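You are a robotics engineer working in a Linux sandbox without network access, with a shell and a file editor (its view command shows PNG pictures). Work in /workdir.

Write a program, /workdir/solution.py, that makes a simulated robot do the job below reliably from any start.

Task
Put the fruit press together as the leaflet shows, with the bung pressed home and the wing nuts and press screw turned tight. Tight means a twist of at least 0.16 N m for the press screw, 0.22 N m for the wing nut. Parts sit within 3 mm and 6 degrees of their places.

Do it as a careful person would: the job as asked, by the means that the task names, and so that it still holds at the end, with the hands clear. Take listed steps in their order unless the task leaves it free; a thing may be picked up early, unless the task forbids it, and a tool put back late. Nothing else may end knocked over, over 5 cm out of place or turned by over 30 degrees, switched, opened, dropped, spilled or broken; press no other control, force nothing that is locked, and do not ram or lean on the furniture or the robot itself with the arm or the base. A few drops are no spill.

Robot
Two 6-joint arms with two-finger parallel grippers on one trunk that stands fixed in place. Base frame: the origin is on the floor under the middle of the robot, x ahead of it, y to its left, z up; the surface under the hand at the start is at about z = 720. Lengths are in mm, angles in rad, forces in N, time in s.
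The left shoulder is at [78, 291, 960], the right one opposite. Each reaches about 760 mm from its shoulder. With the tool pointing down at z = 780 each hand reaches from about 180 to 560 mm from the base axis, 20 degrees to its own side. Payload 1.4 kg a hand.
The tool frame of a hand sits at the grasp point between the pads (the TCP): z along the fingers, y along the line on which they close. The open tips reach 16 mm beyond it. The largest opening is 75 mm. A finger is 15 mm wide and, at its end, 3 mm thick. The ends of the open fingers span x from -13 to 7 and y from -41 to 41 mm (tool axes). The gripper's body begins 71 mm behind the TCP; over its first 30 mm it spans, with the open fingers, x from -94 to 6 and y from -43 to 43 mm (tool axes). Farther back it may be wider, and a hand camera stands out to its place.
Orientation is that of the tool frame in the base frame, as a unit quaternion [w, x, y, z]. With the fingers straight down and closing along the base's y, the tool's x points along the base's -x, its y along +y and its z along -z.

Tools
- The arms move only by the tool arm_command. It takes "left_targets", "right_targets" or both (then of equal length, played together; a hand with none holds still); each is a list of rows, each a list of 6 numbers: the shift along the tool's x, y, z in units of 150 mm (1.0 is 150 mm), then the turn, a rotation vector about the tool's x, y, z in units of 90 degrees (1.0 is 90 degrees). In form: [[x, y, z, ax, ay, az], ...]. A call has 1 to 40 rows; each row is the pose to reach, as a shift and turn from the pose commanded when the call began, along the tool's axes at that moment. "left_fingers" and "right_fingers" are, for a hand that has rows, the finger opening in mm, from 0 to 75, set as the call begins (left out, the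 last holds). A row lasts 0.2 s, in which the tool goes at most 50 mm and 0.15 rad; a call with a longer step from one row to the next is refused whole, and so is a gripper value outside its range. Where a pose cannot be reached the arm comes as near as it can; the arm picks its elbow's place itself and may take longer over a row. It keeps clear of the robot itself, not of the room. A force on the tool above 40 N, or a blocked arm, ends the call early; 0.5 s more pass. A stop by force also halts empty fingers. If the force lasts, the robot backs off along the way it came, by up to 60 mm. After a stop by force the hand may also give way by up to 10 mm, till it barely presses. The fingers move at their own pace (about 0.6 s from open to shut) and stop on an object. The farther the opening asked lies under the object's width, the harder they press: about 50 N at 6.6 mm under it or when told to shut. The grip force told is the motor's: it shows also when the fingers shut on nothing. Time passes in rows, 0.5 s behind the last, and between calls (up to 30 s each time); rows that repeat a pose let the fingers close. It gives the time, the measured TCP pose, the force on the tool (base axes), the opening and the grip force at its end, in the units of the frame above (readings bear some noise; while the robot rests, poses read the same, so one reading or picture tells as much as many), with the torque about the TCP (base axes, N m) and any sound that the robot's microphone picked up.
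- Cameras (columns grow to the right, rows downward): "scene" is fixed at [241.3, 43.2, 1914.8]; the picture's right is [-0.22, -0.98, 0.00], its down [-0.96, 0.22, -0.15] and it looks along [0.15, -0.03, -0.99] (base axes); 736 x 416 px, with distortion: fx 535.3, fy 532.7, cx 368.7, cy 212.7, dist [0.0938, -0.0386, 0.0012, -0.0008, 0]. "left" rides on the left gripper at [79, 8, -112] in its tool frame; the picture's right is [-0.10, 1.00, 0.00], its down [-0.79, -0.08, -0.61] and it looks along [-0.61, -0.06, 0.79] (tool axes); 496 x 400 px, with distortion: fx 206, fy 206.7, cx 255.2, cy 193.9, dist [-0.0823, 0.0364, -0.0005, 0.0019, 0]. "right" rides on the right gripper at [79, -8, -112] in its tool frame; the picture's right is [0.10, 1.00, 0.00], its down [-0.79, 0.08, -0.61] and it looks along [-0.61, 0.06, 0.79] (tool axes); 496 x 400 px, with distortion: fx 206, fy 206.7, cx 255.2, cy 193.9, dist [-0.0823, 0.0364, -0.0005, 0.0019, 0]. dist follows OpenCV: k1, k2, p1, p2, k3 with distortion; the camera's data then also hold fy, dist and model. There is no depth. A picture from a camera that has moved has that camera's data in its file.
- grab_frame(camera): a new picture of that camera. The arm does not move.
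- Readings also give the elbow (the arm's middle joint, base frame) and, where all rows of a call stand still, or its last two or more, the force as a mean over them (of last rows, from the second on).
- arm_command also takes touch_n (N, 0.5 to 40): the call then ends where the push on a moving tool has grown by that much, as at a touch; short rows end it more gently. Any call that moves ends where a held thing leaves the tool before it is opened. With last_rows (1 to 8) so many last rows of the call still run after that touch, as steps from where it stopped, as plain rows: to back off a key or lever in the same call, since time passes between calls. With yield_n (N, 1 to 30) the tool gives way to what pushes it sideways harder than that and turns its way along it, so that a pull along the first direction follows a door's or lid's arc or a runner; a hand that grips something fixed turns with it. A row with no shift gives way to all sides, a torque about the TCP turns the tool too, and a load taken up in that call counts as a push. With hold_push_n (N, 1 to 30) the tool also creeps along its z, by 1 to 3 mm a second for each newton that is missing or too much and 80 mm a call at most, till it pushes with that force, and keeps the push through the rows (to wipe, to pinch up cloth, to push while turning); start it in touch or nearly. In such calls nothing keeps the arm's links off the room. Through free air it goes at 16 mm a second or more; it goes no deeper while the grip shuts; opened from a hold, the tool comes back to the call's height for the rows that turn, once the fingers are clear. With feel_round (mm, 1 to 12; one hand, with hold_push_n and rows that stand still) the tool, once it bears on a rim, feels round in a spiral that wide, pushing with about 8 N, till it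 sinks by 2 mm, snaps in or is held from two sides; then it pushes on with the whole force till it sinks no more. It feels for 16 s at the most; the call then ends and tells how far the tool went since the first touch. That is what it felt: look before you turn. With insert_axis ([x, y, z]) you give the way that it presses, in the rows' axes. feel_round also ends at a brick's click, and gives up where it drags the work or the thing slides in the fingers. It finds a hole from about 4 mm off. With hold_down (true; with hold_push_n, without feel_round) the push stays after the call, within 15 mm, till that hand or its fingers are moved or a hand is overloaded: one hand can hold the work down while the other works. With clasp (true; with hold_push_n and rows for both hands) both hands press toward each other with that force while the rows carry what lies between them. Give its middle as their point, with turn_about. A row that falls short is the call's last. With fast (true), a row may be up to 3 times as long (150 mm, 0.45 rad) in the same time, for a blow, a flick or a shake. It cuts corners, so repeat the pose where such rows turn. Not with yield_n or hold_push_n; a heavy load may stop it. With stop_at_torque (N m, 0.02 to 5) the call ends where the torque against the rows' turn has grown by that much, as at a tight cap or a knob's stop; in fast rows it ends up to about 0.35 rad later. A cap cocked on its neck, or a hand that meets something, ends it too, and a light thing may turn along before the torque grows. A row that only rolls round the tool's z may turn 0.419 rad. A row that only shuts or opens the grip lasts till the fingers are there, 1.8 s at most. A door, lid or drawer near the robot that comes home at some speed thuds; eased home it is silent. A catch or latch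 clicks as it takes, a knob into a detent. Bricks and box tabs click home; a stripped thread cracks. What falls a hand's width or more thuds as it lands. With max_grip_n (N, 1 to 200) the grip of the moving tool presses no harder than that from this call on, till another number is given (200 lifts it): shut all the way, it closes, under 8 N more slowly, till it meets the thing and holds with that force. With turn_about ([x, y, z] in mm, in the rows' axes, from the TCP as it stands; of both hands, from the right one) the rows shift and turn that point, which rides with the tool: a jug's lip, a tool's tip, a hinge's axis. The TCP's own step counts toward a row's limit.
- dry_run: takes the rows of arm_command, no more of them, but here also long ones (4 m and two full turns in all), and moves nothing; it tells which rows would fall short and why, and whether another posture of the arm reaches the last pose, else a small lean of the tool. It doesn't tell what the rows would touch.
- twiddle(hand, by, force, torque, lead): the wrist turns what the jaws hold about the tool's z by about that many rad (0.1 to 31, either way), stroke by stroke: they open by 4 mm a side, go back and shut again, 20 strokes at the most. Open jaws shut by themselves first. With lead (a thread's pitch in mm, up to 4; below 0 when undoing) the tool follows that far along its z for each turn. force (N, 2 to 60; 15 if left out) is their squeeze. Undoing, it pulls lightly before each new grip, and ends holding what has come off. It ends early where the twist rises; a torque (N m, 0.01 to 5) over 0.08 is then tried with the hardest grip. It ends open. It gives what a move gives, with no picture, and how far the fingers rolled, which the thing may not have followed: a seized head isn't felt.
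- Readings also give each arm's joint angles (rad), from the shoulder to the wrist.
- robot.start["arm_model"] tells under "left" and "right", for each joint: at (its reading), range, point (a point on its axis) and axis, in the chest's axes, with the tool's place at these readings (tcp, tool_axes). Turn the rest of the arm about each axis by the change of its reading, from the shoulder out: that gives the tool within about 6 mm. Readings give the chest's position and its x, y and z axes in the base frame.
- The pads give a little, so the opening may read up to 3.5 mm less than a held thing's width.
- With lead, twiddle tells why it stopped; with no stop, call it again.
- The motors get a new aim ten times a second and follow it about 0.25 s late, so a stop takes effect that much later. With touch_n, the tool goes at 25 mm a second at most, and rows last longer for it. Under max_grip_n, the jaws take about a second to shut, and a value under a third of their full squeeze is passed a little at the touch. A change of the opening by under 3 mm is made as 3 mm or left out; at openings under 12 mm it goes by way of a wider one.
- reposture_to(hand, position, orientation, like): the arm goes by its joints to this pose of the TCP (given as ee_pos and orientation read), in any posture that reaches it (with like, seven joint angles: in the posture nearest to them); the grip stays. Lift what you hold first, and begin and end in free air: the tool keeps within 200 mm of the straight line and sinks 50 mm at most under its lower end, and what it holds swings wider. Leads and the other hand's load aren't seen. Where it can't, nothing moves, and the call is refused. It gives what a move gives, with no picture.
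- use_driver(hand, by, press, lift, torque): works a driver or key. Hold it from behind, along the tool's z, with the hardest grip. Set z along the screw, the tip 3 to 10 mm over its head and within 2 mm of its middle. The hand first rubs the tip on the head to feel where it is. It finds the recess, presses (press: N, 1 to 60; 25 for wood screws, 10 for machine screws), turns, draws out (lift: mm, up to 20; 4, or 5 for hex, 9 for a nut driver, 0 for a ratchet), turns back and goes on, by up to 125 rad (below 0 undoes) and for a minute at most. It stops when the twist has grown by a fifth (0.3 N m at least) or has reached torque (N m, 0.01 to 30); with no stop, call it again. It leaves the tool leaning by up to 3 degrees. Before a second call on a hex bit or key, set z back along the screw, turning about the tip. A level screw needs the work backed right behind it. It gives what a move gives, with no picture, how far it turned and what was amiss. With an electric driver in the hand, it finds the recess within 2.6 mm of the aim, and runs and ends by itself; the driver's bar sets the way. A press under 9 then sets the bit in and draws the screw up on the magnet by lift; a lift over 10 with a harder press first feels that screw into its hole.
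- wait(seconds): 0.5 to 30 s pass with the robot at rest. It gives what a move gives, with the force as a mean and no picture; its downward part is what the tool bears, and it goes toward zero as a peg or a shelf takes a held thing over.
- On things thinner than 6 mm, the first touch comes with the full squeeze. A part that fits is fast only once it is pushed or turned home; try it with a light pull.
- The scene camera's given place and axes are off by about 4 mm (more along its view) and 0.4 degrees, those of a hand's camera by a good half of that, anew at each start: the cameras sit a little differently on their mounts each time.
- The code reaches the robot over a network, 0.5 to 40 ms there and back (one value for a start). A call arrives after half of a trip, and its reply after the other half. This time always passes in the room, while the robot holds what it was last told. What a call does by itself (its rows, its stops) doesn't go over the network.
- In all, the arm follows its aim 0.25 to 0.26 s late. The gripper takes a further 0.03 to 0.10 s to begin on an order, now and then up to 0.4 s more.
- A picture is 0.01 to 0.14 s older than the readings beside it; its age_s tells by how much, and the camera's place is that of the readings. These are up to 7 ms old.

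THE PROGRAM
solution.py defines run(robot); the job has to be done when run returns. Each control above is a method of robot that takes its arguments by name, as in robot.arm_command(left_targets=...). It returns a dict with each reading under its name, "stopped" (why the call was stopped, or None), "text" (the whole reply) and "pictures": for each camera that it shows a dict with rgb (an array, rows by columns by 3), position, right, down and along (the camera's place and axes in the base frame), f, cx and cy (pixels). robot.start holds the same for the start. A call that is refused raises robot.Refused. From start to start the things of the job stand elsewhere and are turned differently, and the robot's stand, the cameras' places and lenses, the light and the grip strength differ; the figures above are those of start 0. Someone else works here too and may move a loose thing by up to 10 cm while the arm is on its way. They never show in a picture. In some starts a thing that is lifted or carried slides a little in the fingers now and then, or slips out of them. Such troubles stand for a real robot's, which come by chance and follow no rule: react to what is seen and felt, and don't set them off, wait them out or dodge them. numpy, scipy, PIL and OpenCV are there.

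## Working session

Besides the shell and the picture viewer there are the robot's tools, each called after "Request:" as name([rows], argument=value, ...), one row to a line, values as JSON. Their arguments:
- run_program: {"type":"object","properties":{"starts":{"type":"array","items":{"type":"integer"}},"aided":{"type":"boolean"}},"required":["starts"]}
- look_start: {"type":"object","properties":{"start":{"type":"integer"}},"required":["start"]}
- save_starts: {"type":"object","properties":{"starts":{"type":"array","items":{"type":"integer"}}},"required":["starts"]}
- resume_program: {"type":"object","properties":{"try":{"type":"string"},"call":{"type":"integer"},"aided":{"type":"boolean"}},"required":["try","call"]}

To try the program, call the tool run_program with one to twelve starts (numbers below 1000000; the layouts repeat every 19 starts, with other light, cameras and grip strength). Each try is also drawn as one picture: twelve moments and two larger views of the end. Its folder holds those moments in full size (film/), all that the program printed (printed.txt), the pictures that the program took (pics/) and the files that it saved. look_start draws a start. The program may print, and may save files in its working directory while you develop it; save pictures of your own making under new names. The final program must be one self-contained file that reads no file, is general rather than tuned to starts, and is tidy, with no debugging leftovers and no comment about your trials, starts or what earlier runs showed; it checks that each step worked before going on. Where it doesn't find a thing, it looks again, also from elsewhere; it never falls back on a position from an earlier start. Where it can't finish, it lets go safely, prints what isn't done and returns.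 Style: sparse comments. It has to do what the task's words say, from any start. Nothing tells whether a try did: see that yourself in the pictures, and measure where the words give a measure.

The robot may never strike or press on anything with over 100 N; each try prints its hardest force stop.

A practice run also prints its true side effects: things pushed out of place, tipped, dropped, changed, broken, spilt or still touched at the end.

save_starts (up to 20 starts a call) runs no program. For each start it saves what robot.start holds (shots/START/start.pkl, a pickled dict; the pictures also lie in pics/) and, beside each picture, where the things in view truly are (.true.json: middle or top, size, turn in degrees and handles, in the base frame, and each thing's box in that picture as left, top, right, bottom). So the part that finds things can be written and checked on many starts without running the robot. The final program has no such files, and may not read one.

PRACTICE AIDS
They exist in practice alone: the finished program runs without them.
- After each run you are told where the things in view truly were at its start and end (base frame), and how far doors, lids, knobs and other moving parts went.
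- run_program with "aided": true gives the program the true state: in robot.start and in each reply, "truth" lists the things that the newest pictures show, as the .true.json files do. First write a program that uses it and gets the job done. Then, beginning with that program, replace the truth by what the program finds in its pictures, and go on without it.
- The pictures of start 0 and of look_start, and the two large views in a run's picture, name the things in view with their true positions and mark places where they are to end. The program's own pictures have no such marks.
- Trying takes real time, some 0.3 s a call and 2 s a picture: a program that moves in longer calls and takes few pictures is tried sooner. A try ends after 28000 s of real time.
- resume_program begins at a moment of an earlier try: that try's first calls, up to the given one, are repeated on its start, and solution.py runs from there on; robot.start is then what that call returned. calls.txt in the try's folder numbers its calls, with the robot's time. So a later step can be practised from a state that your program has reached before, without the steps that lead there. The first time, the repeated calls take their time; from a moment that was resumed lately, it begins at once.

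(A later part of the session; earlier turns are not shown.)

```bash
cd /workdir && cat src/h_carry.py
```

```text
# ---------------------------------------------------------------- taking and putting

HOVER, SHUT = 8.0, 1.5
TIP = np.array([2.5, 0, 11.0])


class Carrier(Hands):
    def spot(self, arm, thing):
        """Looks at a thing that is to be taken, and at its neighbours."""
        room, root = self.room, thing.holder or thing
        view = self.look(arm, root)
        if thing.holder:
            room.adjust([view], {thing: spread(0.7, 0.7, 0.5, 1.5, 1.5, 2)}, reaches=(2, 1.5))
        elif thing.part.alike:
            room.refine([view], thing)
        fit, count = room.agreement([view], thing)
        dbg("  spot", thing, fit, count, room.tint([view], thing))
        dbg_view(room, view)
        place = thing.middle
        for other in room.known():
            if other.holder is None and other not in (self.base, self.leaflet):
                if np.linalg.norm(other.middle - place) < 130 + other.part.size and room.absent(view, other):
                    dbg("  absent", other)
                    other.lose()
        if thing.found and count > 20 and fit < 0.25:
            thing.lose()
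        if self.lost():
            raise Failed(f"the {self.lost()[0].part.name} is not where it was")

    def clear_above(self, thing, tool, gap):
        """By how much the tool must rise to have its fingers just above the thing."""
        return float(np.clip(thing.corners[:, 2].max() + 10 - carry(tool, fingertips(gap))[:, 2].min(), 10, 45))

    def grip(self, arm, thing, grasp, width, pinch=False):
        """Goes down on the thing and shuts the fingers; a pinch is gentle, and of any width."""
        rise, opening = Stop(thing.pose).rise, width + (PINCH_SPARE if pinch else SPARE)
        self.trying = arm, thing.pose @ grasp
        self.travel(arm, arm.solve(shift(z=rise) @ thing.pose @ grasp), opening)
        close = self.clear_above(thing, thing.pose @ grasp, opening)
        for height in (close, 0):
            planned = thing.pose @ grasp
            self.spot(arm, thing)
            goal = thing.pose @ grasp
            cramped = self.planner.crowd_cost(arm, goal[None], np.array([opening]), Stop(thing.pose), [thing], -0.7)
            if cramped[0] >= NO_WAY or np.abs(displacement(planned, goal) * np.repeat([1, 40], 3)).max() > 10:
                self.trying = None
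                raise Failed(f"the {thing.part.name} lies otherwise")
            if not height:
                arm.settle(shift(z=close) @ goal, 1.2, TIP)
            arm.line(shift(z=height) @ goal, 20 if height else 8, free=bool(height))
        arm.settle(goal, 1.0, TIP, 2, free=False)
        dbg("  at grasp", arm.miss(goal))
        low = carry(goal, fingertips(opening))[:, 2].min() - thing.corners[:, 2].min()
        if thing.part.slim and low < 5:
            arm.follow(arm.solve(pose(p=np.outer([0.5, 1], -(low + 2) * UP)) @ goal), (TIP, -1.0 * UP), False)
            dbg("  on table", arm.miss(goal), low)
            arm.fingers(0, max_grip_n=12 if pinch else 200)
        error = offset(inv(arm.pose) @ goal) * [1, 0, 1, 0, 1, 0]
        arm.relax(0, max_grip_n=12 if pinch else 200)
        dbg("  gap", arm.gap, width, arm.miss(goal))
        if arm.gap < SHUT or not pinch and not -5 < arm.gap - width < 2.5:
            arm.fingers(opening)
            raise Failed(f"the {thing.part.name} was missed")
        thing.taken_from, arm.held_gap = Stop(thing.pose), arm.gap
        thing.holder, thing.local, arm.cargo = arm, nudge(error) @ inv(grasp), thing

    def take(self, arm, thing, grasp, width, pinch=False):
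        aside, rise = self.planner.way_out(thing), Stop(thing.pose).rise
        self.grip(arm, thing, grasp, width, pinch)
        if aside.any():
            dbg("  aside", aside)
            arm.line(pose(p=aside) @ arm.pose, 8, free=False)
        arm.line(shift(z=rise) @ arm.pose, 15, free=False)

    def make_way(self, thing, plan, goal):
        """Sets aside a loose part without which the plan can be made. Tells whether there was one."""
        places = {other: other.local for other in self.room.known()
                  if other.holder is None and other.part.holds and other is not thing and other not in self.waiting}
        for other in places:
            other.local = None
        if plan():
            for other in sorted(places, key=lambda other: -other.part.size):
                other.local = places[other]
                other.local = other.local if plan() else None
        blockers = [other for other in places if other.local is None] if plan() else []
        for other in places:
            other.local = places[other]
        if blockers:
            dbg("MAKE WAY", blockers[0])
            self.waiting.append(thing)
            self.place(blockers[0], self.planner.set_downs(blockers[0], [thing.middle, goal.where[:3, 3]]))
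            self.waiting.pop()
        return bool(blockers)

    def shove(self, thing):
        """Takes a thing that can't be taken properly by any hold to a better place."""
        slim = thing.part.slim
        stops = self.planner.set_downs(thing) if slim else self.planner.roomier(thing)
        plan = stops and self.planner.plan(thing, stops, rough=True)
        if not plan:
            if stops and self.make_way(thing, lambda: self.planner.plan(thing, stops, rough=True), stops[0]):
                return
            raise Failed(f"no way to take the {thing.part.name}")
        _, arm, grasp, width, stop = plan
        if slim:
            self.take(arm, thing, grasp, width, pinch=True)
        else:
            self.grip(arm, thing, grasp, width)
        self.put_down(arm, stop, slim)
        self.find()

    def put_down(self, arm, stop, lifted=True):
        """Sets down what the hand holds, however it sits in the fingers. It has to be looked for afterwards."""
        thing, goal = arm.cargo, stop.where @ inv(arm.cargo.local)
        if lifted:
            self.travel(arm, arm.solve(shift(z=stop.rise) @ goal))
        arm.line(goal, 10, free=False)
        self.release(arm, stop)
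        thing.lose()

    def inspect(self, arm, view):
        """Fits the held thing to the view. It may have slid in the fingers."""
        room, thing = self.room, arm.cargo
        before, results = thing.local, []
        drop, swing = grid(np.arange(-3, 14, 1.0), span(30, 1.5)).T
        down = unit(-arm.pose[2, :3] * [1, 0, 1])
        for slides in (None, pose(ry(swing), np.outer(drop, down))):
            thing.local = before
            if slides is not None:
                room.choose([view], thing, arm.pose @ slides @ before, 1.0)
            room.adjust([view], {thing: spread_about(arm.pose, thing.pose, x=1.2, y=1, z=1.2, ax=1, ay=4, az=1)})
            results.append((*room.agreement([view], thing), thing.local))
        fit, count, thing.local = results[int(results[1][0] > 1.15 * results[0][0] + 3 / (results[0][1] + 1))]
        dbg("  in hand", offset(thing.local @ inv(before)) * np.repeat([1, 57.3], 3), results[0][0], results[1][0], count)
        dbg_view(room, view)

    def sight(self, arm, stop):
        """Looks at the held thing and its place together; gives the tool's pose that puts it there."""
        self.inspect(arm, self.look(arm, stop.on))
        return stop.where @ inv(arm.cargo.local)

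    def approach(self, arm, stop):
        """Brings the held thing to just above the place where it enters."""
        top, above = shift(z=stop.rise) @ stop.where @ inv(arm.cargo.local), shift(z=stop.entry + HOVER)
        self.trying = arm, stop.where @ inv(arm.cargo.local)
        self.travel(arm, arm.solve(top if stop.peek is None else pose(p=stop.peek) @ top))
        goal = self.sight(arm, stop)
        if stop.peek is not None:
            arm.line(shift(z=stop.rise) @ goal, 12)
        arm.line(above @ goal, 12)
        for _ in range(3 if stop.on else 0):
            goal = self.sight(arm, stop)
            if arm.miss(above @ goal, arm.foot)[2] > HOVER - 2:
                arm.line(shift(z=HOVER + 4) @ arm.pose, 8, free=False)
            dbg("  off", arm.miss(above @ goal, arm.foot))
            near = np.linalg.norm(arm.miss(goal, arm.foot)[:2]) < 4
            arm.settle(above @ goal, 0.7, arm.foot)
            if near:
                break
        dbg("  settled", arm.miss(above @ goal, arm.foot))
        return goal

    def wiggle(self, arm, goal, radius, push=2.0):
        """Takes the foot of the held thing round a circle, bearing down lightly."""
        turns = np.linspace(0, 2 * np.pi, 9)[:-1]
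        circle = radius * np.c_[np.cos(turns), np.sin(turns), 0 * turns]
        arm.follow(arm.solve(pose(p=np.r_[circle, 0.6 * circle, [[0, 0, 0]]]) @ goal), (arm.foot, -push * UP), False)

    def lower(self, arm, goal, entry):
        """Lowers the held thing into its place, feeling round where it catches."""
        radii, drift = [1.2, 2, 2, 3, 3, 4, 2.5, 1.5], np.zeros(3)
        left = -arm.miss(goal, arm.foot)[2]
        if not entry:
            return arm.line(shift(z=-1.5) @ goal, 5, free=False)
        while left > 2.5:
            if np.linalg.norm(arm.miss(goal, arm.foot)[:2]) > 7:
                raise Failed(f"the {arm.cargo.part.name} went astray")
            height = max(left - (HOVER + 10 if left > entry else 20), -2)
            arm.line(pose(p=drift + height * UP) @ goal, 5 if left > entry else 8, free=False)
            left = -arm.miss(goal, arm.foot)[2]
            dbg("  lower", height, arm.miss(goal, arm.foot), arm.force)
            caught = left
            while left > max(height, 0) + 3.2 and left > caught - 4:
                if not radii:
                    raise Failed(f"the {arm.cargo.part.name} doesn't go in")
                if left > entry - 4:
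                    drift[:2] = np.clip(drift + 0.6 * arm.miss(goal, arm.foot), -6, 6)[:2]
                self.wiggle(arm, pose(p=drift + max(left - 4, -2) * UP) @ goal, radii.pop(0))
                left = -arm.miss(goal, arm.foot)[2]
                dbg("  wiggle", arm.miss(goal, arm.foot), arm.force)
            if height < 0 and left < 3.2:
                return
            drift[:] = 0

    def release(self, arm, stop, sure=False):
        """Lets go and, unless sure of it, looks whether the thing sits in its seat."""
        thing = arm.cargo
        arm.relax()
        arm.cargo, aside = None, (thing.pose - stop.where)[:3, 3] * [1, 1, 0] * (stop.on is None)
        thing.put(pose(p=aside) @ (stop.where if stop.lands is None else stop.lands), stop.on)
        arm.fingers(arm.gap + stop.spare + 1.5)
        top = shift(z=stop.rise) @ arm.pose
        arm.line(shift(z=self.clear_above(thing, arm.pose, arm.gap) + 8) @ arm.pose, 8, free=False)
        if stop.on and not sure:
            self.check(self.look(arm, stop.on), thing, stop.entry)
        arm.line(top, 20, free=False)

    def empty_hands(self, keep=None):
        """Puts back what the hands hold, but for the thing to keep."""
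        for arm in self.arms:
            if arm.cargo not in (None, keep):
                self.put_down(arm, arm.cargo.taken_from)
                self.find()

    def bring(self, thing, goals, middles=(), taste=None):
        """Carries the thing to just above one of the goals, if need be putting it down to take it anew."""
        self.empty_hands(thing)
        for _ in range(7):
            self.need(thing)
            plan = self.planner.plan(thing, goals, middles, taste)
            if plan is None:
                if thing.holder in self.arms:
                    self.empty_hands()
                elif not self.make_way(thing, lambda: self.planner.plan(thing, goals, middles, taste), goals[0]):
                    self.shove(thing)
                continue
            _, arm, grasp, width, stop = plan
            if arm.cargo is None:
                self.take(arm, thing, grasp, width)
            goal = self.approach(arm, stop)
            if stop in goals:
                return arm, stop, goal
            self.lower(arm, goal, stop.entry)
            self.release(arm, stop)
        raise Failed(f"the {thing.part.name} can't be taken the right way")

    def place(self, thing, goals, middles=(), taste=None):
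        if any(goal.holds(thing) for goal in goals):
            return
        arm, stop, goal = self.bring(thing, goals, middles, taste)
        self.lower(arm, goal, stop.entry)
        self.release(arm, stop)

    def check(self, view, thing, entry):
        """Makes sure that a thing sits in its place, and not above or beside it."""
        room, seat, results = self.room, thing.pose, []
        for shifts in ([[0, 0, 0]], np.outer(np.arange(5, entry + 12, 1.5), UP)):
            room.choose([view], thing, pose(p=shifts) @ seat, 1.0)
            room.adjust([view], {thing: spread(0.7, 0.7, 1.5, 1.5, 1.5, 1)})
            fit, count = room.agreement([view], thing)
            results.append((fit, count, thing.pose))
            dbg("PLACED", thing, offset(inv(seat) @ thing.pose) * np.repeat([1, 57.3], 3), *room.agreement([view], thing))
            thing.put(seat, thing.holder)
        dbg_view(room, view)
        fit, count, where = results[int(results[1][0] > 1.15 * results[0][0] + 3 / (results[0][1] + 1))]
        if fit < 0.3 and count > 15:
            thing.lose()
            raise Failed(f"the {thing.part.name} is not in its place")
        if where[2, 3] > seat[2, 3] + 4:
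            thing.put(where, thing.holder)
            raise Failed(f"the {thing.part.name} is not seated")

    def withdraw(self):
        """After a mishap: takes the hands straight up, and puts back what has turned in the fingers."""
        for arm in self.arms:
            low = carry(arm.pose, fingertips(arm.gap))[:, 2].min()
            if arm.cargo and arm.gap < SHUT:
                arm.cargo.lose()
                arm.cargo = None
            if not arm.cargo and arm.gap > SHUT and arm.squeeze > 5:
                arm.relax(arm.gap + 12)
            if arm.cargo:
                low = min(low, arm.cargo.corners[:, 2].min())
            if low < ABOVE_ALL - 10:
                arm.line(shift(z=ABOVE_ALL - low) @ arm.pose, 15, free=False)
            if arm.cargo and abs(arm.gap - arm.held_gap) > 4:
                self.put_down(arm, arm.cargo.taken_from)

    def attempt(self, step, *details):
        """Does a step; after a mishap, again and by preference in another way."""
        self.planner.shunned = []
        for tries_left in range(9, -1, -1):
            try:
                self.trying, self.waiting = None, []
                self.withdraw()
                self.find()
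                for arm in self.arms:
                    if arm.adrift:
                        self.park(arm)
                        arm.resync()
                return step(*details)
            except Failed as why:
                dbg("FAILED", why)
                self.planner.shunned += [self.trying] if self.trying else []
                if not tries_left:
                    raise
```

```bash
cd /workdir && cat src/i_turn.py src/j_steps.py
```

```text
# ---------------------------------------------------------------- turning

BITE, TIGHT, TIGHT_PUSH = 0.1, 0.3, 9.0
CRANK, BAR = 33.0, 92.4


def clockwise(point, deg, pitch=0.0):
    """The motion of a right-hand thread that stands upright at the point."""
    return pose(rz(-deg), point - np.multiply.outer(deg, UP) * pitch / 360) @ pose(p=-point)


class Turner(Carrier):
    def captive(self, arm):
        """Whether the foot of the held thing is kept from going to and fro."""
        here, places = arm.pose, []
        for way in (5, -5):
            arm.follow([arm.solve(here @ shift(y=way))], free=False, rest=2)
            places.append(carry(arm.pose, arm.foot))
        dbg("  play", places[0] - places[1])
        return np.linalg.norm(places[0] - places[1]) < 4.5

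    def enter(self, arm, stop, goal):
        """Sets the held thing into a narrow seat, feeling for it in a spiral with the lightest touch."""
        share = np.linspace(0, 1, 36)
        for radius in (2.0, 3.0, 4.0, 3.0, 5.0):
            mouth = shift(z=stop.entry) @ goal
            arm.line(shift(z=-3) @ mouth, 4, free=False)
            dbg("  down", arm.miss(mouth, arm.foot))
            if arm.miss(mouth, arm.foot)[2] < 4:
                centre = np.clip(0.5 * arm.miss(mouth, arm.foot), -2, 2) * [1, 1, 0]
                spiral = rz(1260 * share) @ [radius, 0, 0] * np.sqrt(share)[:, None] - np.outer(3 + 2 * share, UP)
                arm.follow(arm.solve(pose(p=centre + spiral) @ mouth), free=False)
                dbg("  felt", arm.miss(mouth, arm.foot))
            self.wiggle(arm, shift(z=-7) @ mouth, 1.5, 2.0)
            dbg("  pushed", arm.miss(mouth, arm.foot))
            depth = arm.miss(mouth, arm.foot)[2]
            if 1.5 < depth < stop.entry + 4 and (depth > 12 or self.captive(arm)):
                arm.line(goal, 6, free=False)
                self.wiggle(arm, goal, 1.0, 3.0)
                dbg("  home", arm.miss(mouth, arm.foot))
                return goal
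            arm.line(shift(z=HOVER) @ mouth, 6, free=False)
            goal = self.sight(arm, stop)
            arm.settle(shift(z=stop.entry + HOVER) @ goal, 0.7, arm.foot)
        raise Failed(f"the {arm.cargo.part.name} doesn't go in")

    def press(self, arm, goal):
        """Presses the held thing down, harder and harder. Tells whether it snapped in."""
        arm.heard, force = [], 2.0
        while force < 41 and arm.force[2] < 32 and arm.miss(goal, arm.foot)[2] < 7 and not arm.heard:
            force += 3
            arm.follow([arm.solve(goal)] * 2, (arm.foot, -force * UP), False)
            dbg("  press", force, arm.miss(goal, arm.foot), arm.force)
        arm.follow([arm.solve(goal)] * 5, (arm.foot, np.outer([-1.1, -1.1, -0.7, -0.4, -0.1], force * UP)), False)
        return bool(arm.heard)

    def gauge(self, arm, thing, sure=False):
        """Finds how a part stands on its thread; unless sure of its turn, it tries all turns."""
        room, view, first, results = self.room, self.look(arm, self.base), thing.pose, []
        for yaw in range(0, 180, 15):
            thing.put(first @ pose(rz(yaw)), thing.holder)
            spins, heights = grid(span(6, 3), span(thing.part.pitch + 1, 0.8)).T
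            room.choose([view], thing, thing.pose @ pose(rz(spins), np.outer(heights, UP)), 1.0)
            room.adjust([view], {thing: spread(z=1.5, az=3)}, reaches=(2, 1.5))
            results.append((room.agreement([view], thing)[0], thing.local))
            if sure and results[0][0] > 0.5:
                break
        fit, thing.local = max(results, key=lambda result: result[0])
        dbg("  gauge", thing, fit, room.tint([view], thing), len(results))
        dbg_view(room, view)
        if fit < 0.25:
            thing.lose()
            raise Failed(f"the {thing.part.name} is not on its thread")

    def stroke_room(self, arm, tools, thing):
        """How far clockwise the arm can turn these tool poses about the thing."""
        paths = clockwise(thing.pose[:3, 3], np.arange(0, 181, 7.5)) @ tools[:, None]
        free = arm.chain.margin(arm.solve(np.array([paths, shift(z=15) @ paths]), exact=False)).min(0) > 0.1
        if free.any():
            hand = arm.hand_balls(60)
            hand = hand[hand[:, 2] < -10]
            balls = np.dstack([carry(paths[free], hand[:, :3]), np.tile(hand[:, 3], (free.sum(), 1))])
            free[free] = self.room.clearance(balls, self.planner.obstacles(thing), 5) > 3
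        return np.cumprod(free, 1)[:, 1:].sum(1) * 7.5

    def purchase(self, thing, twists):
        """Which of these holds on a part on its thread gives the longest stroke: arm, grasp and width."""
        options, tilts = [], np.arange(5, 51, 5.0)
        for arm, (frame, width), flip in itertools.product(self.arms, twists, (0, 180)):
            grasps = frame @ pose(pointing(flip, tilts)) @ pose(p=-TIP)
            angles = self.stroke_room(arm, thing.pose @ grasps, thing)
            far = np.linalg.norm(arm.pose[:3, 3] - thing.middle) > 150
            options += [(min(angle, 150 if len(twists) > 1 else 35) - abs(tilt - 15) / 2 - 20 * far, arm, grasp, width)
                        for angle, tilt, grasp in zip(angles, tilts, grasps) if angle > 10]
        if not options:
            return self.purchase(thing, thing.part.twists) if len(twists) == 1 else None
        return max(options, key=lambda option: option[0])[1:]

    def stroke(self, arm, thing, step, push, running, most):
        """Turns the gripped part step by step, till the twist has grown by most. Tells the twists felt."""
        first, axis, gap, angle, twists = arm.pose, thing.pose[:3, 3], arm.gap, 0.0, [running]
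        reach = max(self.stroke_room(arm, first[None], thing)[0], 15)
        while angle < reach and twists[-1] < running + most:
            end = min(angle + (step if twists[-1] < running + BITE else 5), reach)
            path = clockwise(axis, np.linspace(angle, end, int((end - angle) / 7.6) + 2)[1:], thing.part.pitch) @ first
            arm.follow(arm.solve(path), (TIP, -push * UP), False)
            dbg("  twist", end, arm.torque[2], np.degrees(displacement(arm.pose, path[-1])[5]), arm.gap)
            if abs(arm.gap - gap) > 0.8:
                break
            angle = end
            twists.append(arm.torque[2])
        turned = -heading(arm.pose[:3, :3] @ first[:3, :3].T @ [1, 0, 0]) % 360
        thing.put(clockwise(axis, turned if turned < 270 else 0, thing.part.pitch) @ thing.pose, thing.holder)
        return twists[1:], twists[-1] < running + BITE and angle == reach

    def wind(self, nut, seat):
        """Turns a nut down to the seat's height, by the tips and by the hub in turn, then tight by the tips."""
        history, smooth, left = [], True, nut.pose[2, 3] - seat
        for _ in range(60):
            hold = self.purchase(nut, nut.part.twists[:2 if smooth or left > 2.5 else 1])
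            if hold is None:
                raise Failed("the wing nut is out of reach")
            arm, grasp, width = hold
            above, by_tips = shift(z=12) @ nut.pose @ grasp, width == nut.part.twists[0][1]
            dbg("STROKE", arm, tilt_of(above), width)
            back = wrap(heading(above[:3, 1]) - heading(arm.pose[:3, 1]) - 90) + 90
            path = arm.solve(clockwise(nut.middle, back * np.linspace(0.9, 0, 10)) @ above)
            if np.linalg.norm(arm.miss(above)) < 40 and arm.chain.margin(path).min() > 0.04 and np.abs(path[0] - arm.q).max() < 0.8:
                arm.sweep(path, fingers=62)
            else:
                self.travel(arm, arm.solve(shift(z=8) @ above), 62)
            self.gauge(arm, nut, smooth)
            if np.linalg.norm(displacement(above, nut.pose @ grasp)[3:]) > 0.15:
                continue
            left, running = nut.pose[2, 3] - seat, np.median(history) if len(history) > 2 else 0.15
            arm.line(nut.pose @ grasp, 8, free=False)
            arm.settle(nut.pose @ grasp, 1.5, TIP, 2, free=False)
            arm.relax(0, max_grip_n=200)
            dbg("  gap", arm.gap, arm.miss(nut.pose @ grasp, TIP))
            twists, step = [], 180 if left > 3 else 30 if left > 1.5 else 12 if smooth else 6
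            if abs(arm.gap + 1.1 - width) < 1.3:
                twists, smooth = self.stroke(arm, nut, step, 3.0 * (left > 6), running, 1.5 * TIGHT if by_tips else BITE)
                arm.relax()
            arm.fingers(62)
            if by_tips and left < 2 and max(twists, default=0) > running + TIGHT:
                return arm.line(shift(z=15) @ arm.pose, 8, free=False)
            history += twists if smooth else []
        raise Failed("the wing nut doesn't get tight")

    def crank_attitude(self, centre):
        """The arm and the turn of its hand with which the closed fingertips go round the centre best."""
        ring = centre + np.vstack([at_height(ngon(CRANK + 10, 6), z) for z in (-10, 10)])
        yaw, tilt = grid(np.arange(-90, 91, 10), np.arange(15, 66, 5)).T
        options = []
        for arm in self.arms:
            stack = arm.solve(pose(pointing(yaw, tilt)[:, None], ring) @ pose(p=-TIP), exact=False)
            margin = arm.chain.margin(stack).min(1)
            cost = tilt / 10 + 15 * np.maximum(0.35 - margin, 0) ** 2 + 0.5 * np.abs(stack[:, 0, 4] - np.pi / 2)
            options += [(cost[k], arm, pointing(yaw[k], tilt[k])) for k in np.flatnonzero(margin > 0.08)]
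        if not options:
            raise Failed("the screw is out of reach")
        return min(options, key=lambda option: option[0])[1:]

    def crank(self, screw, seat):
        """Turns the screw down to the seat's height and tight, with the closed fingertips on its bar."""
        def tip_at(angle, height):
            return pose(R, centre + rz(angle) @ [CRANK, 0, 0] + np.multiply.outer(height + BAR - 7, UP)) @ pose(p=-TIP)

        force, arm = 1.0, None
        for _ in range(16):
            other, R = self.crank_attitude(carry(screw.pose, BAR * UP))
            centre = (screw.pose[:3, 3] + 6 * R[:, 2]) * [1, 1, 0]
            near = heading(-R[:, 2])
            above = pose(p=-20 * unit(R[:, 2] * [1, 1, 0]) + 28 * UP) @ tip_at(near, screw.pose[2, 3])
            if other is arm:
                arm.line(above, 20)
            else:
                arm = other
                self.travel(arm, arm.solve(above), 0)
            self.gauge(arm, screw)
            angle, height = near + wrap(heading(screw.pose[:3, 0]) + 90 - near, 180), screw.pose[2, 3]
            if force >= TIGHT_PUSH and height < seat + 2.5:
                return
            dbg("CRANK", arm, tilt_of(pose(R)), angle, height - seat)
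            arm.line(tip_at(angle, height + 28), 20)
            arm.line(tip_at(angle, height), 10)
            force, sink, stop = 1.0, 0.0, max(height - 12, seat + 2) if height > seat + 4 else height - 4
            while height > stop and force < TIGHT_PUSH:
                step = 180 if height > seat + 3 and force < 4 else 20
                angles = angle - np.linspace(0, step, step // 20 + 1)[1:]
                heights = height - (angle - angles) * screw.part.pitch / 360
                path, pushes = tip_at(angles, heights), force * rz(angles) @ [0, -1, 0]
                arm.follow(arm.solve(shift(z=sink) @ path), (TIP, pushes), False)
                lag = wrap(heading(carry(arm.pose, TIP) - centre) - angles[-1])
                give = arm.chain.jacobian(arm.q, carry(arm.pose, TIP))[:3].T @ rz(angles[-1]) @ [0, -1, 0]
                force = max(force + 0.7 * np.radians(lag) * CRANK / (1e-3 * give ** 2 @ (1 / STIFFNESS)), 0.5)
                sink = np.clip(sink + 0.5 * arm.miss(path[-1], TIP)[2], -8, 4)
                dbg("  crank", wrap(angles[-1]), heights[-1] - seat, "lag", lag, "force", force, arm.miss(path[-1], TIP), np.linalg.norm((carry(arm.pose, TIP) - screw.pose[:3, 3])[:2]), arm.force)
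                angle, height = angles[-1] + lag, heights[-1] + lag * screw.part.pitch / 360
            arm.relax()
            arm.line(tip_at(angle + 15, height + 28), 10, free=False)
            screw.put(shift(z=height - screw.pose[2, 3]) @ screw.pose, screw.holder)
        raise Failed("the press screw doesn't get tight")


# ---------------------------------------------------------------- the leaflet's steps

STAGES = ["bung", "strainer disc", "basket cage", "staves", "press ram", "cross beam", "wing nuts", "press screw"]


def upright_hand(arm, tools):
    return np.maximum(np.degrees(np.arccos(np.clip(-tools[:, 2, 2], -1, 1))) - 45, 0) / 15


class Job(Turner):
    def fit_bung(self):
        self.need(self.bung)
        goals = [Stop(pose(rz(yaw), (DRAIN, 0, FLOOR - 7.2)), self.base, 7.2) for yaw in (0, 120, 240)]
        arm, stop, goal = self.bring(self.bung, goals, self.planner.lay_downs(self.bung))
        snapped = self.press(arm, self.enter(arm, stop, goal))
        self.release(arm, stop, snapped)
        if not snapped:
            raise Failed("the bung doesn't snap home")

    def fit_strainer(self):
        self.place(self.strainer, [Stop(pose(rz(yaw), (0, 0, FLOOR)), self.base, 18) for yaw in (0, 120, 240)])

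    def fit_cage(self):
        self.place(self.cage, [Stop(pose(rz(yaw), (0, 0, FLOOR)), self.base, 20) for yaw in (90, -90)])

    def slot_order(self):
        """The slots that take a stave by its narrow sides come first, while there is room beside them."""
        way = unit((self.cage.middle - self.right.chain.shoulder)[:2])
        along = [(self.cage.pose @ slot)[:2, 0] @ way for slot in SLOTS]
        return [SLOTS[k] for k in np.argsort([-abs(a) - 0.01 * a for a in along])]

    def pick_end(self, stave, plan):
        """Takes that end of a fallen stave for its top which gives the better plan."""
        ends, costs = [stave.pose, stave.pose @ pose(ry(180), 98 * UP)], []
        for stave.local in ends:
            costs.append((plan() or [NO_WAY])[0])
        stave.local = ends[np.argmin(costs)]

    def fit_stave(self, slot):
        seat = self.cage.pose @ slot
        goals = [Stop(shift(z=drop) @ slot @ pose(rz(yaw)), self.cage, 72 - drop, seat @ pose(rz(yaw)), cost, 6)
                 for drop, cost in ((0, 0), (8, 0.3), (18, 1.5)) for yaw in (0, 180)]
        staves = [stave for stave in self.staves if stave.found]
        loose = [stave for stave in staves if stave.holder is not self.cage or np.linalg.norm((stave.pose - seat)[:2, 3]) < 10]
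        if not loose:
            self.need(next(stave for stave in self.staves if not stave.found))
        pockets = [Stop(pocket, self.rack, 25) for pocket in POCKETS
                   if all(np.linalg.norm((self.rack.pose @ pocket - stave.pose)[:3, 3]) > 15 for stave in loose)]
        for stave in sorted(loose, key=lambda stave: (stave.holder is None, stave.holder is not self.cage)):
            if stave.holder is not self.rack:
                middles = pockets + (self.planner.set_downs(stave) if slant(stave.resting) > 45 else [])
                if stave.holder is None:
                    self.pick_end(stave, lambda: self.planner.plan(stave, goals, middles, upright_hand))
                return self.place(stave, goals, middles, upright_hand)
        dbg("SLOT", heading(seat[:3, 0]))
        dbg_quiet(True)
        for middles in ([], pockets):
            plans = [self.planner.plan(stave, goals, middles, upright_hand) for stave in loose]
            costs = [plan[0] if plan else NO_WAY for plan in plans]
            if min(costs) < 4.6:
                break
        dbg_quiet(False)
        far = [np.linalg.norm(stave.middle - self.right.chain.shoulder) for stave in loose]
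        self.place(loose[np.argmin(costs - 0.004 * np.array(far))], goals, pockets, upright_hand)

    def fit_ram(self):
        """Lowers the ram into the basket. It has play there, and is shifted till it stands in the middle."""
        ram, goals = self.ram, [Stop(pose(rz(yaw), (0, 0, FLOOR + 20)), self.base, 78) for yaw in (0, 120, 240)]
        self.need(ram)
        if ram.holder is self.base:
            plan = self.planner.plan(ram, goals)
            if plan is None:
                raise Failed("no way to take the press ram")
            _, arm, grasp, width, stop = plan
            self.grip(arm, ram, grasp, width)
        else:
            arm, stop, goal = self.bring(ram, goals)
            self.lower(arm, shift(z=7) @ goal, stop.entry - 7)
        goal = self.sight(arm, stop)
        for tries_left in range(4, -1, -1):
            arm.settle(shift(z=4) @ goal, 0.6, arm.foot)
            arm.line(goal, 4, free=False)
            arm.settle(goal, 0.7, arm.foot, 2, free=False)
            arm.relax(arm.held_gap + 12)
            arm.cargo, error = None, (ram.pose - stop.where)[:3, 3] * [1, 1, 0]
            ram.put(pose(p=error) @ stop.where)
            view = self.look(arm, self.base)
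            self.room.choose([view], ram, pose(p=grid(span(4, 1), span(4, 1), [0])) @ stop.where, 1.0)
            self.room.adjust([view], {ram: spread(2, 2, 0.3)})
            ram.put(ram.pose, self.base)
            dbg("  ram at", error, (ram.pose - stop.where)[:3, 3], *self.room.agreement([view], ram))
            dbg_view(self.room, view)
            if np.linalg.norm((ram.pose - stop.where)[:2, 3]) < (1.3 if tries_left > 1 else 2) or not tries_left:
                break
            arm.relax(0)
            ram.put(ram.pose, arm)
            arm.cargo, goal = ram, stop.where @ inv(ram.local)
        arm.line(shift(z=35) @ arm.pose, 8, free=False)
        self.check(self.look(arm, self.base), ram, stop.entry)
        arm.line(shift(z=55) @ arm.pose, 20, free=False)
        if np.linalg.norm((ram.pose - stop.where)[:2, 3]) > 2.5:
            raise Failed("the press ram is off centre")

    def stand_nut(self, nut):
        """Stands a nut on its foot in the open. Let go at a slant, it tips onto its foot."""
        self.need(nut)
        if slant(nut.resting) > 10:
            goals = [Stop(place @ pose(rx(lean), 8.4 * np.sin(np.radians(abs(lean))) * UP), lands=place, cost=(lean / 40) ** 2, spare=12)
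                     for place in self.planner.free_places(nut, np.eye(4)) for lean in (0, -20, 20, -30, 30)]
            self.place(nut, goals, self.planner.lay_downs(nut))

    def fit_beam(self):
        self.place(self.beam, [Stop(pose(rz(yaw), (0, 0, SHOULDER)), self.base, 30, peek=(-45, 0, 0)) for yaw in (90, -90)])

    def fit_nut(self, side):
        """Winds a nut onto the stud on this side; the two nuts are alike."""
        def order(nut):
            if not nut.found:
                return 2, 0
            if nut.holder is self.base:
                return (-2 if side * nut.local[1, 3] > 0 else 3), 0
            return -(nut.holder in self.arms), np.linalg.norm(nut.middle - goals[0].where[:3, 3])

        goals = [Stop(pose(rz(yaw), (0, side * POST, STUD_TOP - 7)), self.base, 7) for yaw in range(0, 360, 15)]
        nut = min(self.nuts, key=order)
        self.need(nut)
        if nut.holder is not self.base:
            self.stand_nut(nut)
            arm, stop, goal = self.bring(nut, goals, self.planner.set_downs(nut), upright_hand)
            self.enter(arm, stop, goal)
            self.release(arm, stop)
        self.wind(nut, TABLE + BEAM_TOP)

    def fit_screw(self):
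        if self.screw.holder is not self.base:
            goals = [Stop(pose(rz(yaw), (0, 0, SHOULDER - 10.5)), self.base, 36.5) for yaw in range(0, 360, 15)]
            arm, stop, goal = self.bring(self.screw, goals, (), upright_hand)
            self.enter(arm, stop, goal)
            self.release(arm, stop)
        self.crank(self.screw, TABLE + FLOOR + 108)

    def steps(self):
        """What is to be done, in the leaflet's order: the stage, a step and its details."""
        yield "bung", self.fit_bung
        yield "strainer disc", self.fit_strainer
        yield "basket cage", self.fit_cage
        for slot in self.slot_order():
            yield "staves", self.fit_stave, slot
        yield "press ram", self.fit_ram
        for nut in self.nuts:
            yield "cross beam", self.stand_nut, nut
        yield "cross beam", self.fit_beam
        for side in (1, -1):
            yield "wing nuts", self.fit_nut, side
        yield "press screw", self.fit_screw

    def clear_off(self):
        """Puts back whatever is still held, and takes the hands away."""
        for _ in range(3):
            try:
                self.withdraw()
                for arm in self.arms:
                    if arm.cargo:
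                        self.put_down(arm, arm.cargo.taken_from)
                    self.park(arm)
                return
            except Failed as why:
                print(f"While clearing off, {why}.")


def run(robot):
    job, stage = Job(robot), STAGES[0]
    try:
        job.survey()
        dbg_save(job, "survey")
        for stage, *step in job.steps():
            job.attempt(*step)
            dbg_save(job, stage)
        print("The press is put together.")
    except Failed as why:
        print(f"Stopped, as {why}. Not done: {', '.join(STAGES[STAGES.index(stage):])}.")
    job.clear_off()
```

```bash
cd /workdir && cat src/c_shape.py
```

```text
# ---------------------------------------------------------------- the parts

class Part:
    """A part's edges for the cameras, its solids that hide things, its bulk and its holds."""

    def __init__(self, name, colour, period, face, weight=0.0):
        self.name, self.colour, self.period, self.weight = name, colour, period, weight
        self.points, self.tangents, self.cones, self.solids = [], [], [], []
        self.bulk, self.holds, self.pinches, self.twists, self.pitch = [], [], [], [], 0.0
        self.alike, self.telltale = [], np.zeros((0, 3))
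        self.rests = [(np.eye(4), period, face)]
        self.frame = np.eye(4)

    def line(self, a, b, n):
        a, b = carry(self.frame, [a, b])
        self.points.append(a + np.outer(spaced(n), b - a))
        self.tangents.append(np.tile(unit(b - a), (n, 1)))

    def loop(self, corners, n):
        for a, b, k in zip(corners, np.roll(corners, -1, 0), np.resize(n, len(corners))):
            self.line(a, b, k)

    def circle(self, z, r, n, x=0.0, y=0.0):
        ring = ngon(1, n, 0.1)
        self.points.append(carry(self.frame, at_height(ring * r + [x, y], z)))
        self.tangents.append(at_height(ring[:, ::-1] * [-1, 1], 0) @ self.frame[:3, :3].T)

    def solid(self, outline, z0, z1, top=None):
        top = outline if top is None else top
        self.solids.append(carry(self.frame, np.r_[at_height(outline, z0), at_height(top, z1)]))

    def prism(self, outline, z0, z1, around, upright):
        self.solid(outline, z0, z1)
        self.loop(at_height(outline, z0), around)
        self.loop(at_height(outline, z1), around)
        for corner in outline:
            self.line([*corner, z0], [*corner, z1], upright)

    def cone(self, z0, z1, r0, r1, n, x=0.0, y=0.0):
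        self.solid(ngon(r0, 16) + [x, y], z0, z1, ngon(r1, 16) + [x, y])
        if n:
            self.cones.append((*carry(self.frame, [[x, y, z0], [x, y, z1]]), r0, r1, n))

    def box(self, w, h, z0, z1, x=0.0, y=0.0, corner=0.0, wall=1e3):
        centre = self.frame @ shift(x, y, (z0 + z1) / 2)
        self.bulk.append((centre, (w / 2, h / 2, (z1 - z0) / 2, corner, wall)))

    def drum(self, r, z0, z1, x=0.0, y=0.0, wall=1e3):
        self.box(2 * r, 2 * r, z0, z1, x, y, r, wall)

    def rod(self, r, z0, z1, n, ends, x=0.0, y=0.0):
        self.cone(z0, z1, r, r, n, x, y)
        self.drum(r, z0, z1, x, y)
        for z, k in zip((z0, z1), ends):
            if k:
                self.circle(z, r, k, x, y)

    def slab(self, w, h, z0, z1, around, upright, x=0.0, y=0.0):
        self.prism(rect(w, h, x, y), z0, z1, around, upright)
        self.box(w, h, z0, z1, x, y)

    def hold(self, centre, yaws, width, cost=0.0):
        """The pads may close on centre, along each of these headings."""
        self.holds += [(self.frame @ pose(rz(yaw - 90), centre), width, cost) for yaw in yaws]

    def rest(self, R, period, face):
        """A way to lie on the table; face is the height at which it shows most."""
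        corners = np.vstack(self.solids) @ R.T
        low, high = corners.min(0), corners.max(0)
        self.rests.append((pose(R, -np.r_[(low + high)[:2] / 2, low[2]]), period, face))

    def finish(self):
        self.points, self.tangents = np.vstack(self.points), np.vstack(self.tangents)
        self.planes = [np.unique(ConvexHull(v).equations.round(4), axis=0) for v in self.solids]
        self.centres = np.array([(v.min(0) + v.max(0)) / 2 for v in self.solids])
        self.radii = np.array([np.linalg.norm(v - c, axis=1).max() for v, c in zip(self.solids, self.centres)])
        corners = np.vstack(self.solids)
        self.corners = corners[ConvexHull(corners).vertices]
        self.middle, self.halves = (corners.min(0) + corners.max(0)) / 2, np.ptp(corners, axis=0) / 2
        self.size = np.linalg.norm(corners - self.middle, axis=1).max()
        self.small, self.slim = bool(self.size < 30), np.sort(self.halves)[1] < 12
        rng, areas = np.random.default_rng(0), np.array([ConvexHull(v).area for v in self.solids])
        picks = rng.choice(len(areas), 60, p=areas / areas.sum())
        self.spots = np.array([rng.dirichlet(np.full(len(self.solids[k]), 0.15)) @ self.solids[k] for k in picks])
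        return self

    def edges(self, eye):
        """Edge points and directions, with the outlines of round parts as seen from eye."""
        points, tangents = [self.points], [self.tangents]
        for a, b, r0, r1, n in self.cones:
            z = unit(b - a)
            height = (eye - a) @ z
            out = eye - a - height * z
            c = np.clip((r0 + (r1 - r0) * height / np.linalg.norm(b - a)) / np.linalg.norm(out), -1, 1)
            for side in (-1, 1):
                radial = c * unit(out) + side * np.sqrt(1 - c * c) * np.cross(z, unit(out))
                p, q = a + r0 * radial, b + r1 * radial
                points.append(p + np.outer(spaced(n), q - p))
                tangents.append(np.tile(unit(q - p), (n, 1)))
        return np.vstack(points), np.vstack(tangents)

    def hides(self, eye, points):
        sight = points - eye
        near = pierced(sight, self.centres - eye, self.radii)
        hidden = np.zeros(len(points), bool)
        for k in np.flatnonzero(near.any(0)):
            rays, planes = np.flatnonzero(near[:, k] & ~hidden), self.planes[k]
            rate = sight[rays] @ planes[:, :3].T
            t = -(planes[:, :3] @ eye + planes[:, 3] + 0.3) / np.where(np.abs(rate) < 1e-9, 1e-9, rate)
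            enter = np.where(rate <= -1e-9, t, 0).max(1, initial=0)
            hidden[rays] = enter < np.where(rate > -1e-9, t, 1).min(1, initial=1)
        return hidden


def pierced(sight, centres, radii):
    """Which lines of sight from the origin pass through which balls."""
    along = np.clip(unit(sight) @ centres.T, 0, np.linalg.norm(sight, axis=1)[:, None])
    return (centres ** 2).sum(1) + along * (along - 2 * unit(sight) @ centres.T) < radii ** 2


FLOOR, SHOULDER, BEAM_TOP, STUD_TOP = 26.0, 154.0, 169.5, 184.0
POST, PIN, DRAIN = 100.0, 73.0, -76.4
SLOTS = [pose(rz(15 + 30 * k)) @ shift(56) for k in range(12)]
POCKETS = [shift(44 * i, 42 * j, 4) for i in (-1, 0, 1) for j in (1.5, 0.5, -0.5, -1.5)]
AROUND = np.arange(0, 180, 15)


def make_base():
    base = Part("base", "steel", 360, 30)
    base.rod(92.4, 19, FLOOR, 0, (48, 0))
    base.circle(37.5, 92.4, 48)
    base.circle(37.5, 88.7, 48)
    base.drum(92.4, 18, 37.5, wall=4)
    outer, inner = ngon(92.4, 24), ngon(88.7, 24)
    for k in range(24):
        base.solid(np.array([outer[k], outer[k - 1], inner[k], inner[k - 1]]), FLOOR, 37.5)
    base.circle(FLOOR, 6.5, 16, x=DRAIN)
    for y in (-PIN, 0, PIN):
        base.rod(3.1, FLOOR, FLOOR + 17, 3, (0, 0), y=y)
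    for side in (-1, 1):
        base.rod(7, 16.5, SHOULDER, 16, (0, 8), y=side * POST)
        base.rod(4, SHOULDER, STUD_TOP, 5, (0, 6), y=side * POST)
        base.slab(46, 49.5, 0, 16.5, 6, 2, y=side * 94.75)
    base.slab(176, 41, 0, 15.5, [0, 6], 2)
    return base.finish()


def make_leaflet():
    leaflet = Part("leaflet", "cream", 360, 0)
    leaflet.frame = pose(ry(30))
    leaflet.loop(np.array([[0, -210, 0], [0, 210, 0], [0, 210, 297], [0, -210, 297.0]]), [24, 16])
    for y, z in grid(np.arange(-175, 176, 70), [0, 100, 200]):
        leaflet.solid(rect(2, 76, 1, y), z - 4, z + 100)
    leaflet.box(60, 426, 0, 300, 28)
    return leaflet.finish()


def make_rack():
    rack = Part("rack", "brown", 180, 29)
    rack.slab(131.6, 175.7, 0, 29, 16, 3)
    return rack.finish()


def make_block():
    block = Part("block", "brown", 90, 45)
    block.slab(51.6, 51.6, 0, 50, 6, 5)
    block.circle(50, 7.3, 8)
    return block.finish()


def make_stave():
    stave = Part("stave", "wood", 180, 50)
    stave.slab(10, 20, 2, 96, [0, 2], 8)
    for z0, z1 in ((96, 98), (2, 0)):
        stave.solid(rect(10, 20), z0, z1, rect(7, 17))
        stave.loop(at_height(rect(7, 17), z1), [2, 5])
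    stave.box(7, 17, 0, 98)
    stave.hold((0, 0, 88), [90], 20)
    stave.hold((0, 0, 88), [0], 10)
    for x in (-2.5, 2.5):
        stave.hold((x, 0, 86), [90], 20, 0.5)
    stave.rests = []
    stave.rest(ry(90), 180, 9)
    stave.rest(rx(90), 180, 15)
    return stave.finish()


def make_beam():
    beam = Part("cross beam", "red", 180, 14, 2.6)
    beam.slab(232, 32, 0, 15.5, [24, 4], 2)
    beam.rod(14.1, 15.5, 26, 1, (0, 20))
    beam.circle(26, 7.2, 12)
    for x in (-POST, POST):
        beam.circle(15.5, 4.6, 12, x=x)
    beam.hold((0, 0, 10), [90], 32)
    beam.pinches = [(shift(x, 0, 10), 32, abs(x) / 50) for x in (-85, -65, -45, -25, 25, 45, 65, 85)]
    return beam.finish()


def make_cage():
    cage = Part("basket cage", "red", 180, 45, 2.6)
    slope = np.tan(np.radians(15))
    rib = np.array([[50.5, 10.7], [61.4, 10.7]])
    rib = np.r_[rib, (rib[::-1] * [1, -1]) @ rz(30)[:2, :2].T]
    for k in range(12):
        cage.frame = pose(rz(15 + 30 * k))
        for z0, z1 in ((0, 13), (59.7, 72)):
            cage.solid(rib, z0, z1)
            for a, b in ((47, 50.5), (61.4, 65.1)):
                cage.solid(np.array([[a, -a * slope], [a, a * slope], [b, b * slope], [b, -b * slope]]), z0, z1)
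            for r, z in itertools.product((47, 65.1), (z0, z1)):
                cage.line([r, -r * slope, z], [r, r * slope, z], 2)
            cage.loop(at_height(rect(10.9, 21.4, 55.95), z1 - 0.5), [1, 2])
        if k % 3 == 2:
            cage.prism(rib, 13, 59.7, 0, 4)
        cage.hold((56, 0, 66), [0], 18.1)
    cage.frame, cage.alike = np.eye(4), list(pose(rz([30, 60, 90, 120, 150])))
    cage.drum(66.5, 0, 72, wall=19.5)
    for x in (-PIN, PIN):
        cage.rod(9, 0, 6, 0, (12, 12), x=x)
        cage.circle(6, 4.5, 12, x=x)
    lug = at_height(ngon(6.8, 12)[[-3, -2, -1, 0, 1, 2, 3]] + [PIN, 0], 6.5)
    cage.telltale = np.r_[lug, lug * [-1, -1, 1]]
    return cage.finish()


def make_strainer():
    strainer = Part("strainer disc", "steel", 0, 4, 0.8)
    strainer.rod(45.3, 0, 3.4, 0, (0, 48))
    strainer.rod(17, 3.4, 20, 3, (20, 20))
    strainer.circle(20, 3.8, 10)
    strainer.hold((0, 0, 14), AROUND, 34)
    return strainer.finish()


def make_ram():
    ram = Part("press ram", "wood", 0, 15, 1.0)
    ram.rod(45.4, 0, 15.6, 2, (40, 40))
    ram.rod(14.8, 15.6, 88, 10, (0, 20))
    ram.hold((0, 0, 76), AROUND, 29.6)
    return ram.finish()


def make_bung():
    bung = Part("bung", "cream", 0, 12)
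    profile = ((0, 4.8), (1.5, 6.1), (7.2, 6.1), (7.3, 9), (11, 9), (14.7, 7.2), (21.6, 7.2), (25.4, 9), (31.6, 9))
    for ((z0, r0), (z1, r1)), n in zip(zip(profile, profile[1:]), (0, 3, 0, 2, 2, 3, 2, 3)):
        bung.cone(z0, z1, r0, r1, n)
    for z, r, n in ((0, 4.8, 10), (7.2, 9, 14), (31.6, 8.6, 14)):
        bung.circle(z, r, n)
    bung.drum(6.1, 0, 7.2)
    bung.drum(9, 7.2, 31.6)
    bung.hold((0, 0, 27.5), AROUND, 18)
    bung.rests, bung.alike = [], [pose(rx(180), z * UP) for z in (31.6, 38.8)]
    bung.rest(ry(90), 360, 11)
    return bung.finish()


def make_nut():
    nut = Part("wing nut", "brass", 180, 12)
    nut.rod(8.4, 0, 11, 3, (14, 14))
    nut.circle(0, 4.5, 8)
    nut.circle(11, 4.5, 8)
    wing = np.array([[9, 0.5], [20, 11], [20, 18], [17, 21], [12, 19.3], [7, 10.5]])
    for yaw in (0, 180):
        nut.frame = pose(rz(yaw) @ rx(90))
        nut.prism(wing, -1.8, 1.8, [5, 3, 2, 3, 4, 0], 0)
        nut.box(11, 16, -1.8, 1.8, 14.5, 13)
    nut.frame = np.eye(4)
    nut.hold((0, 0, 14.5), [0], 40)
    nut.hold((0, 0, 14.5), [-15, 15], 39.6, 0.6)
    nut.alike = list(pose(rz([-30, -15, 15, 30])))
    nut.twists, nut.pitch = [(pose(rz(90), 15 * UP), 40), (shift(z=9), 16.8)], 1.25
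    nut.rest(rx(90), 360, 10)
    return nut.finish()


def make_screw():
    screw = Part("press screw", "black", 180, 96, 1.0)
    screw.rod(4.7, 0, 24, 8, (8, 0))
    screw.rod(6, 24, 80, 6, (0, 0))
    screw.rod(10.8, 80, 102, 4, (16, 16))
    screw.hold((0, 0, 92), [90], 21.6)
    screw.twists, screw.pitch = [(shift(z=92), 21.6)], 3.0
    for yaw in (0, 180):
        screw.frame = pose(rz(yaw) @ ry(90), (0, 0, 92.4))
        screw.rod(6.4, 10, 42, 8, (0, 10))
    screw.frame = np.eye(4)
    return screw.finish()


class Thing:
    """A part in the room. It may ride on another thing or in a hand."""

    def __init__(self, part, local=None, holder=None):
        self.part, self.local, self.holder = part, local, holder
        self.last_seen = self.last_place = self.taken_from = None
        self.sought = False

    @property
    def found(self):
        return self.local is not None and (not isinstance(self.holder, Thing) or self.holder.found)

    @property
    def pose(self):
        return self.local if self.holder is None else self.holder.pose @ self.local

    @property
    def resting(self):
        """Its pose, or the one from which it was taken."""
        return self.taken_from.where if isinstance(self.holder, Arm) else self.pose

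    @property
    def middle(self):
        return carry(self.pose, self.part.middle)

    @property
    def corners(self):
        return carry(self.pose, self.part.corners)

    def put(self, where, holder=None):
        self.holder = holder
        self.local = where if holder is None else inv(holder.pose) @ where

    def lose(self):
        self.last_seen, self.last_place = self.middle, (self.local, self.holder)
        self.local, self.holder, self.sought = None, None, False

    def rides(self, other):
        return self is other or isinstance(self.holder, Thing) and self.holder.rides(other)
```

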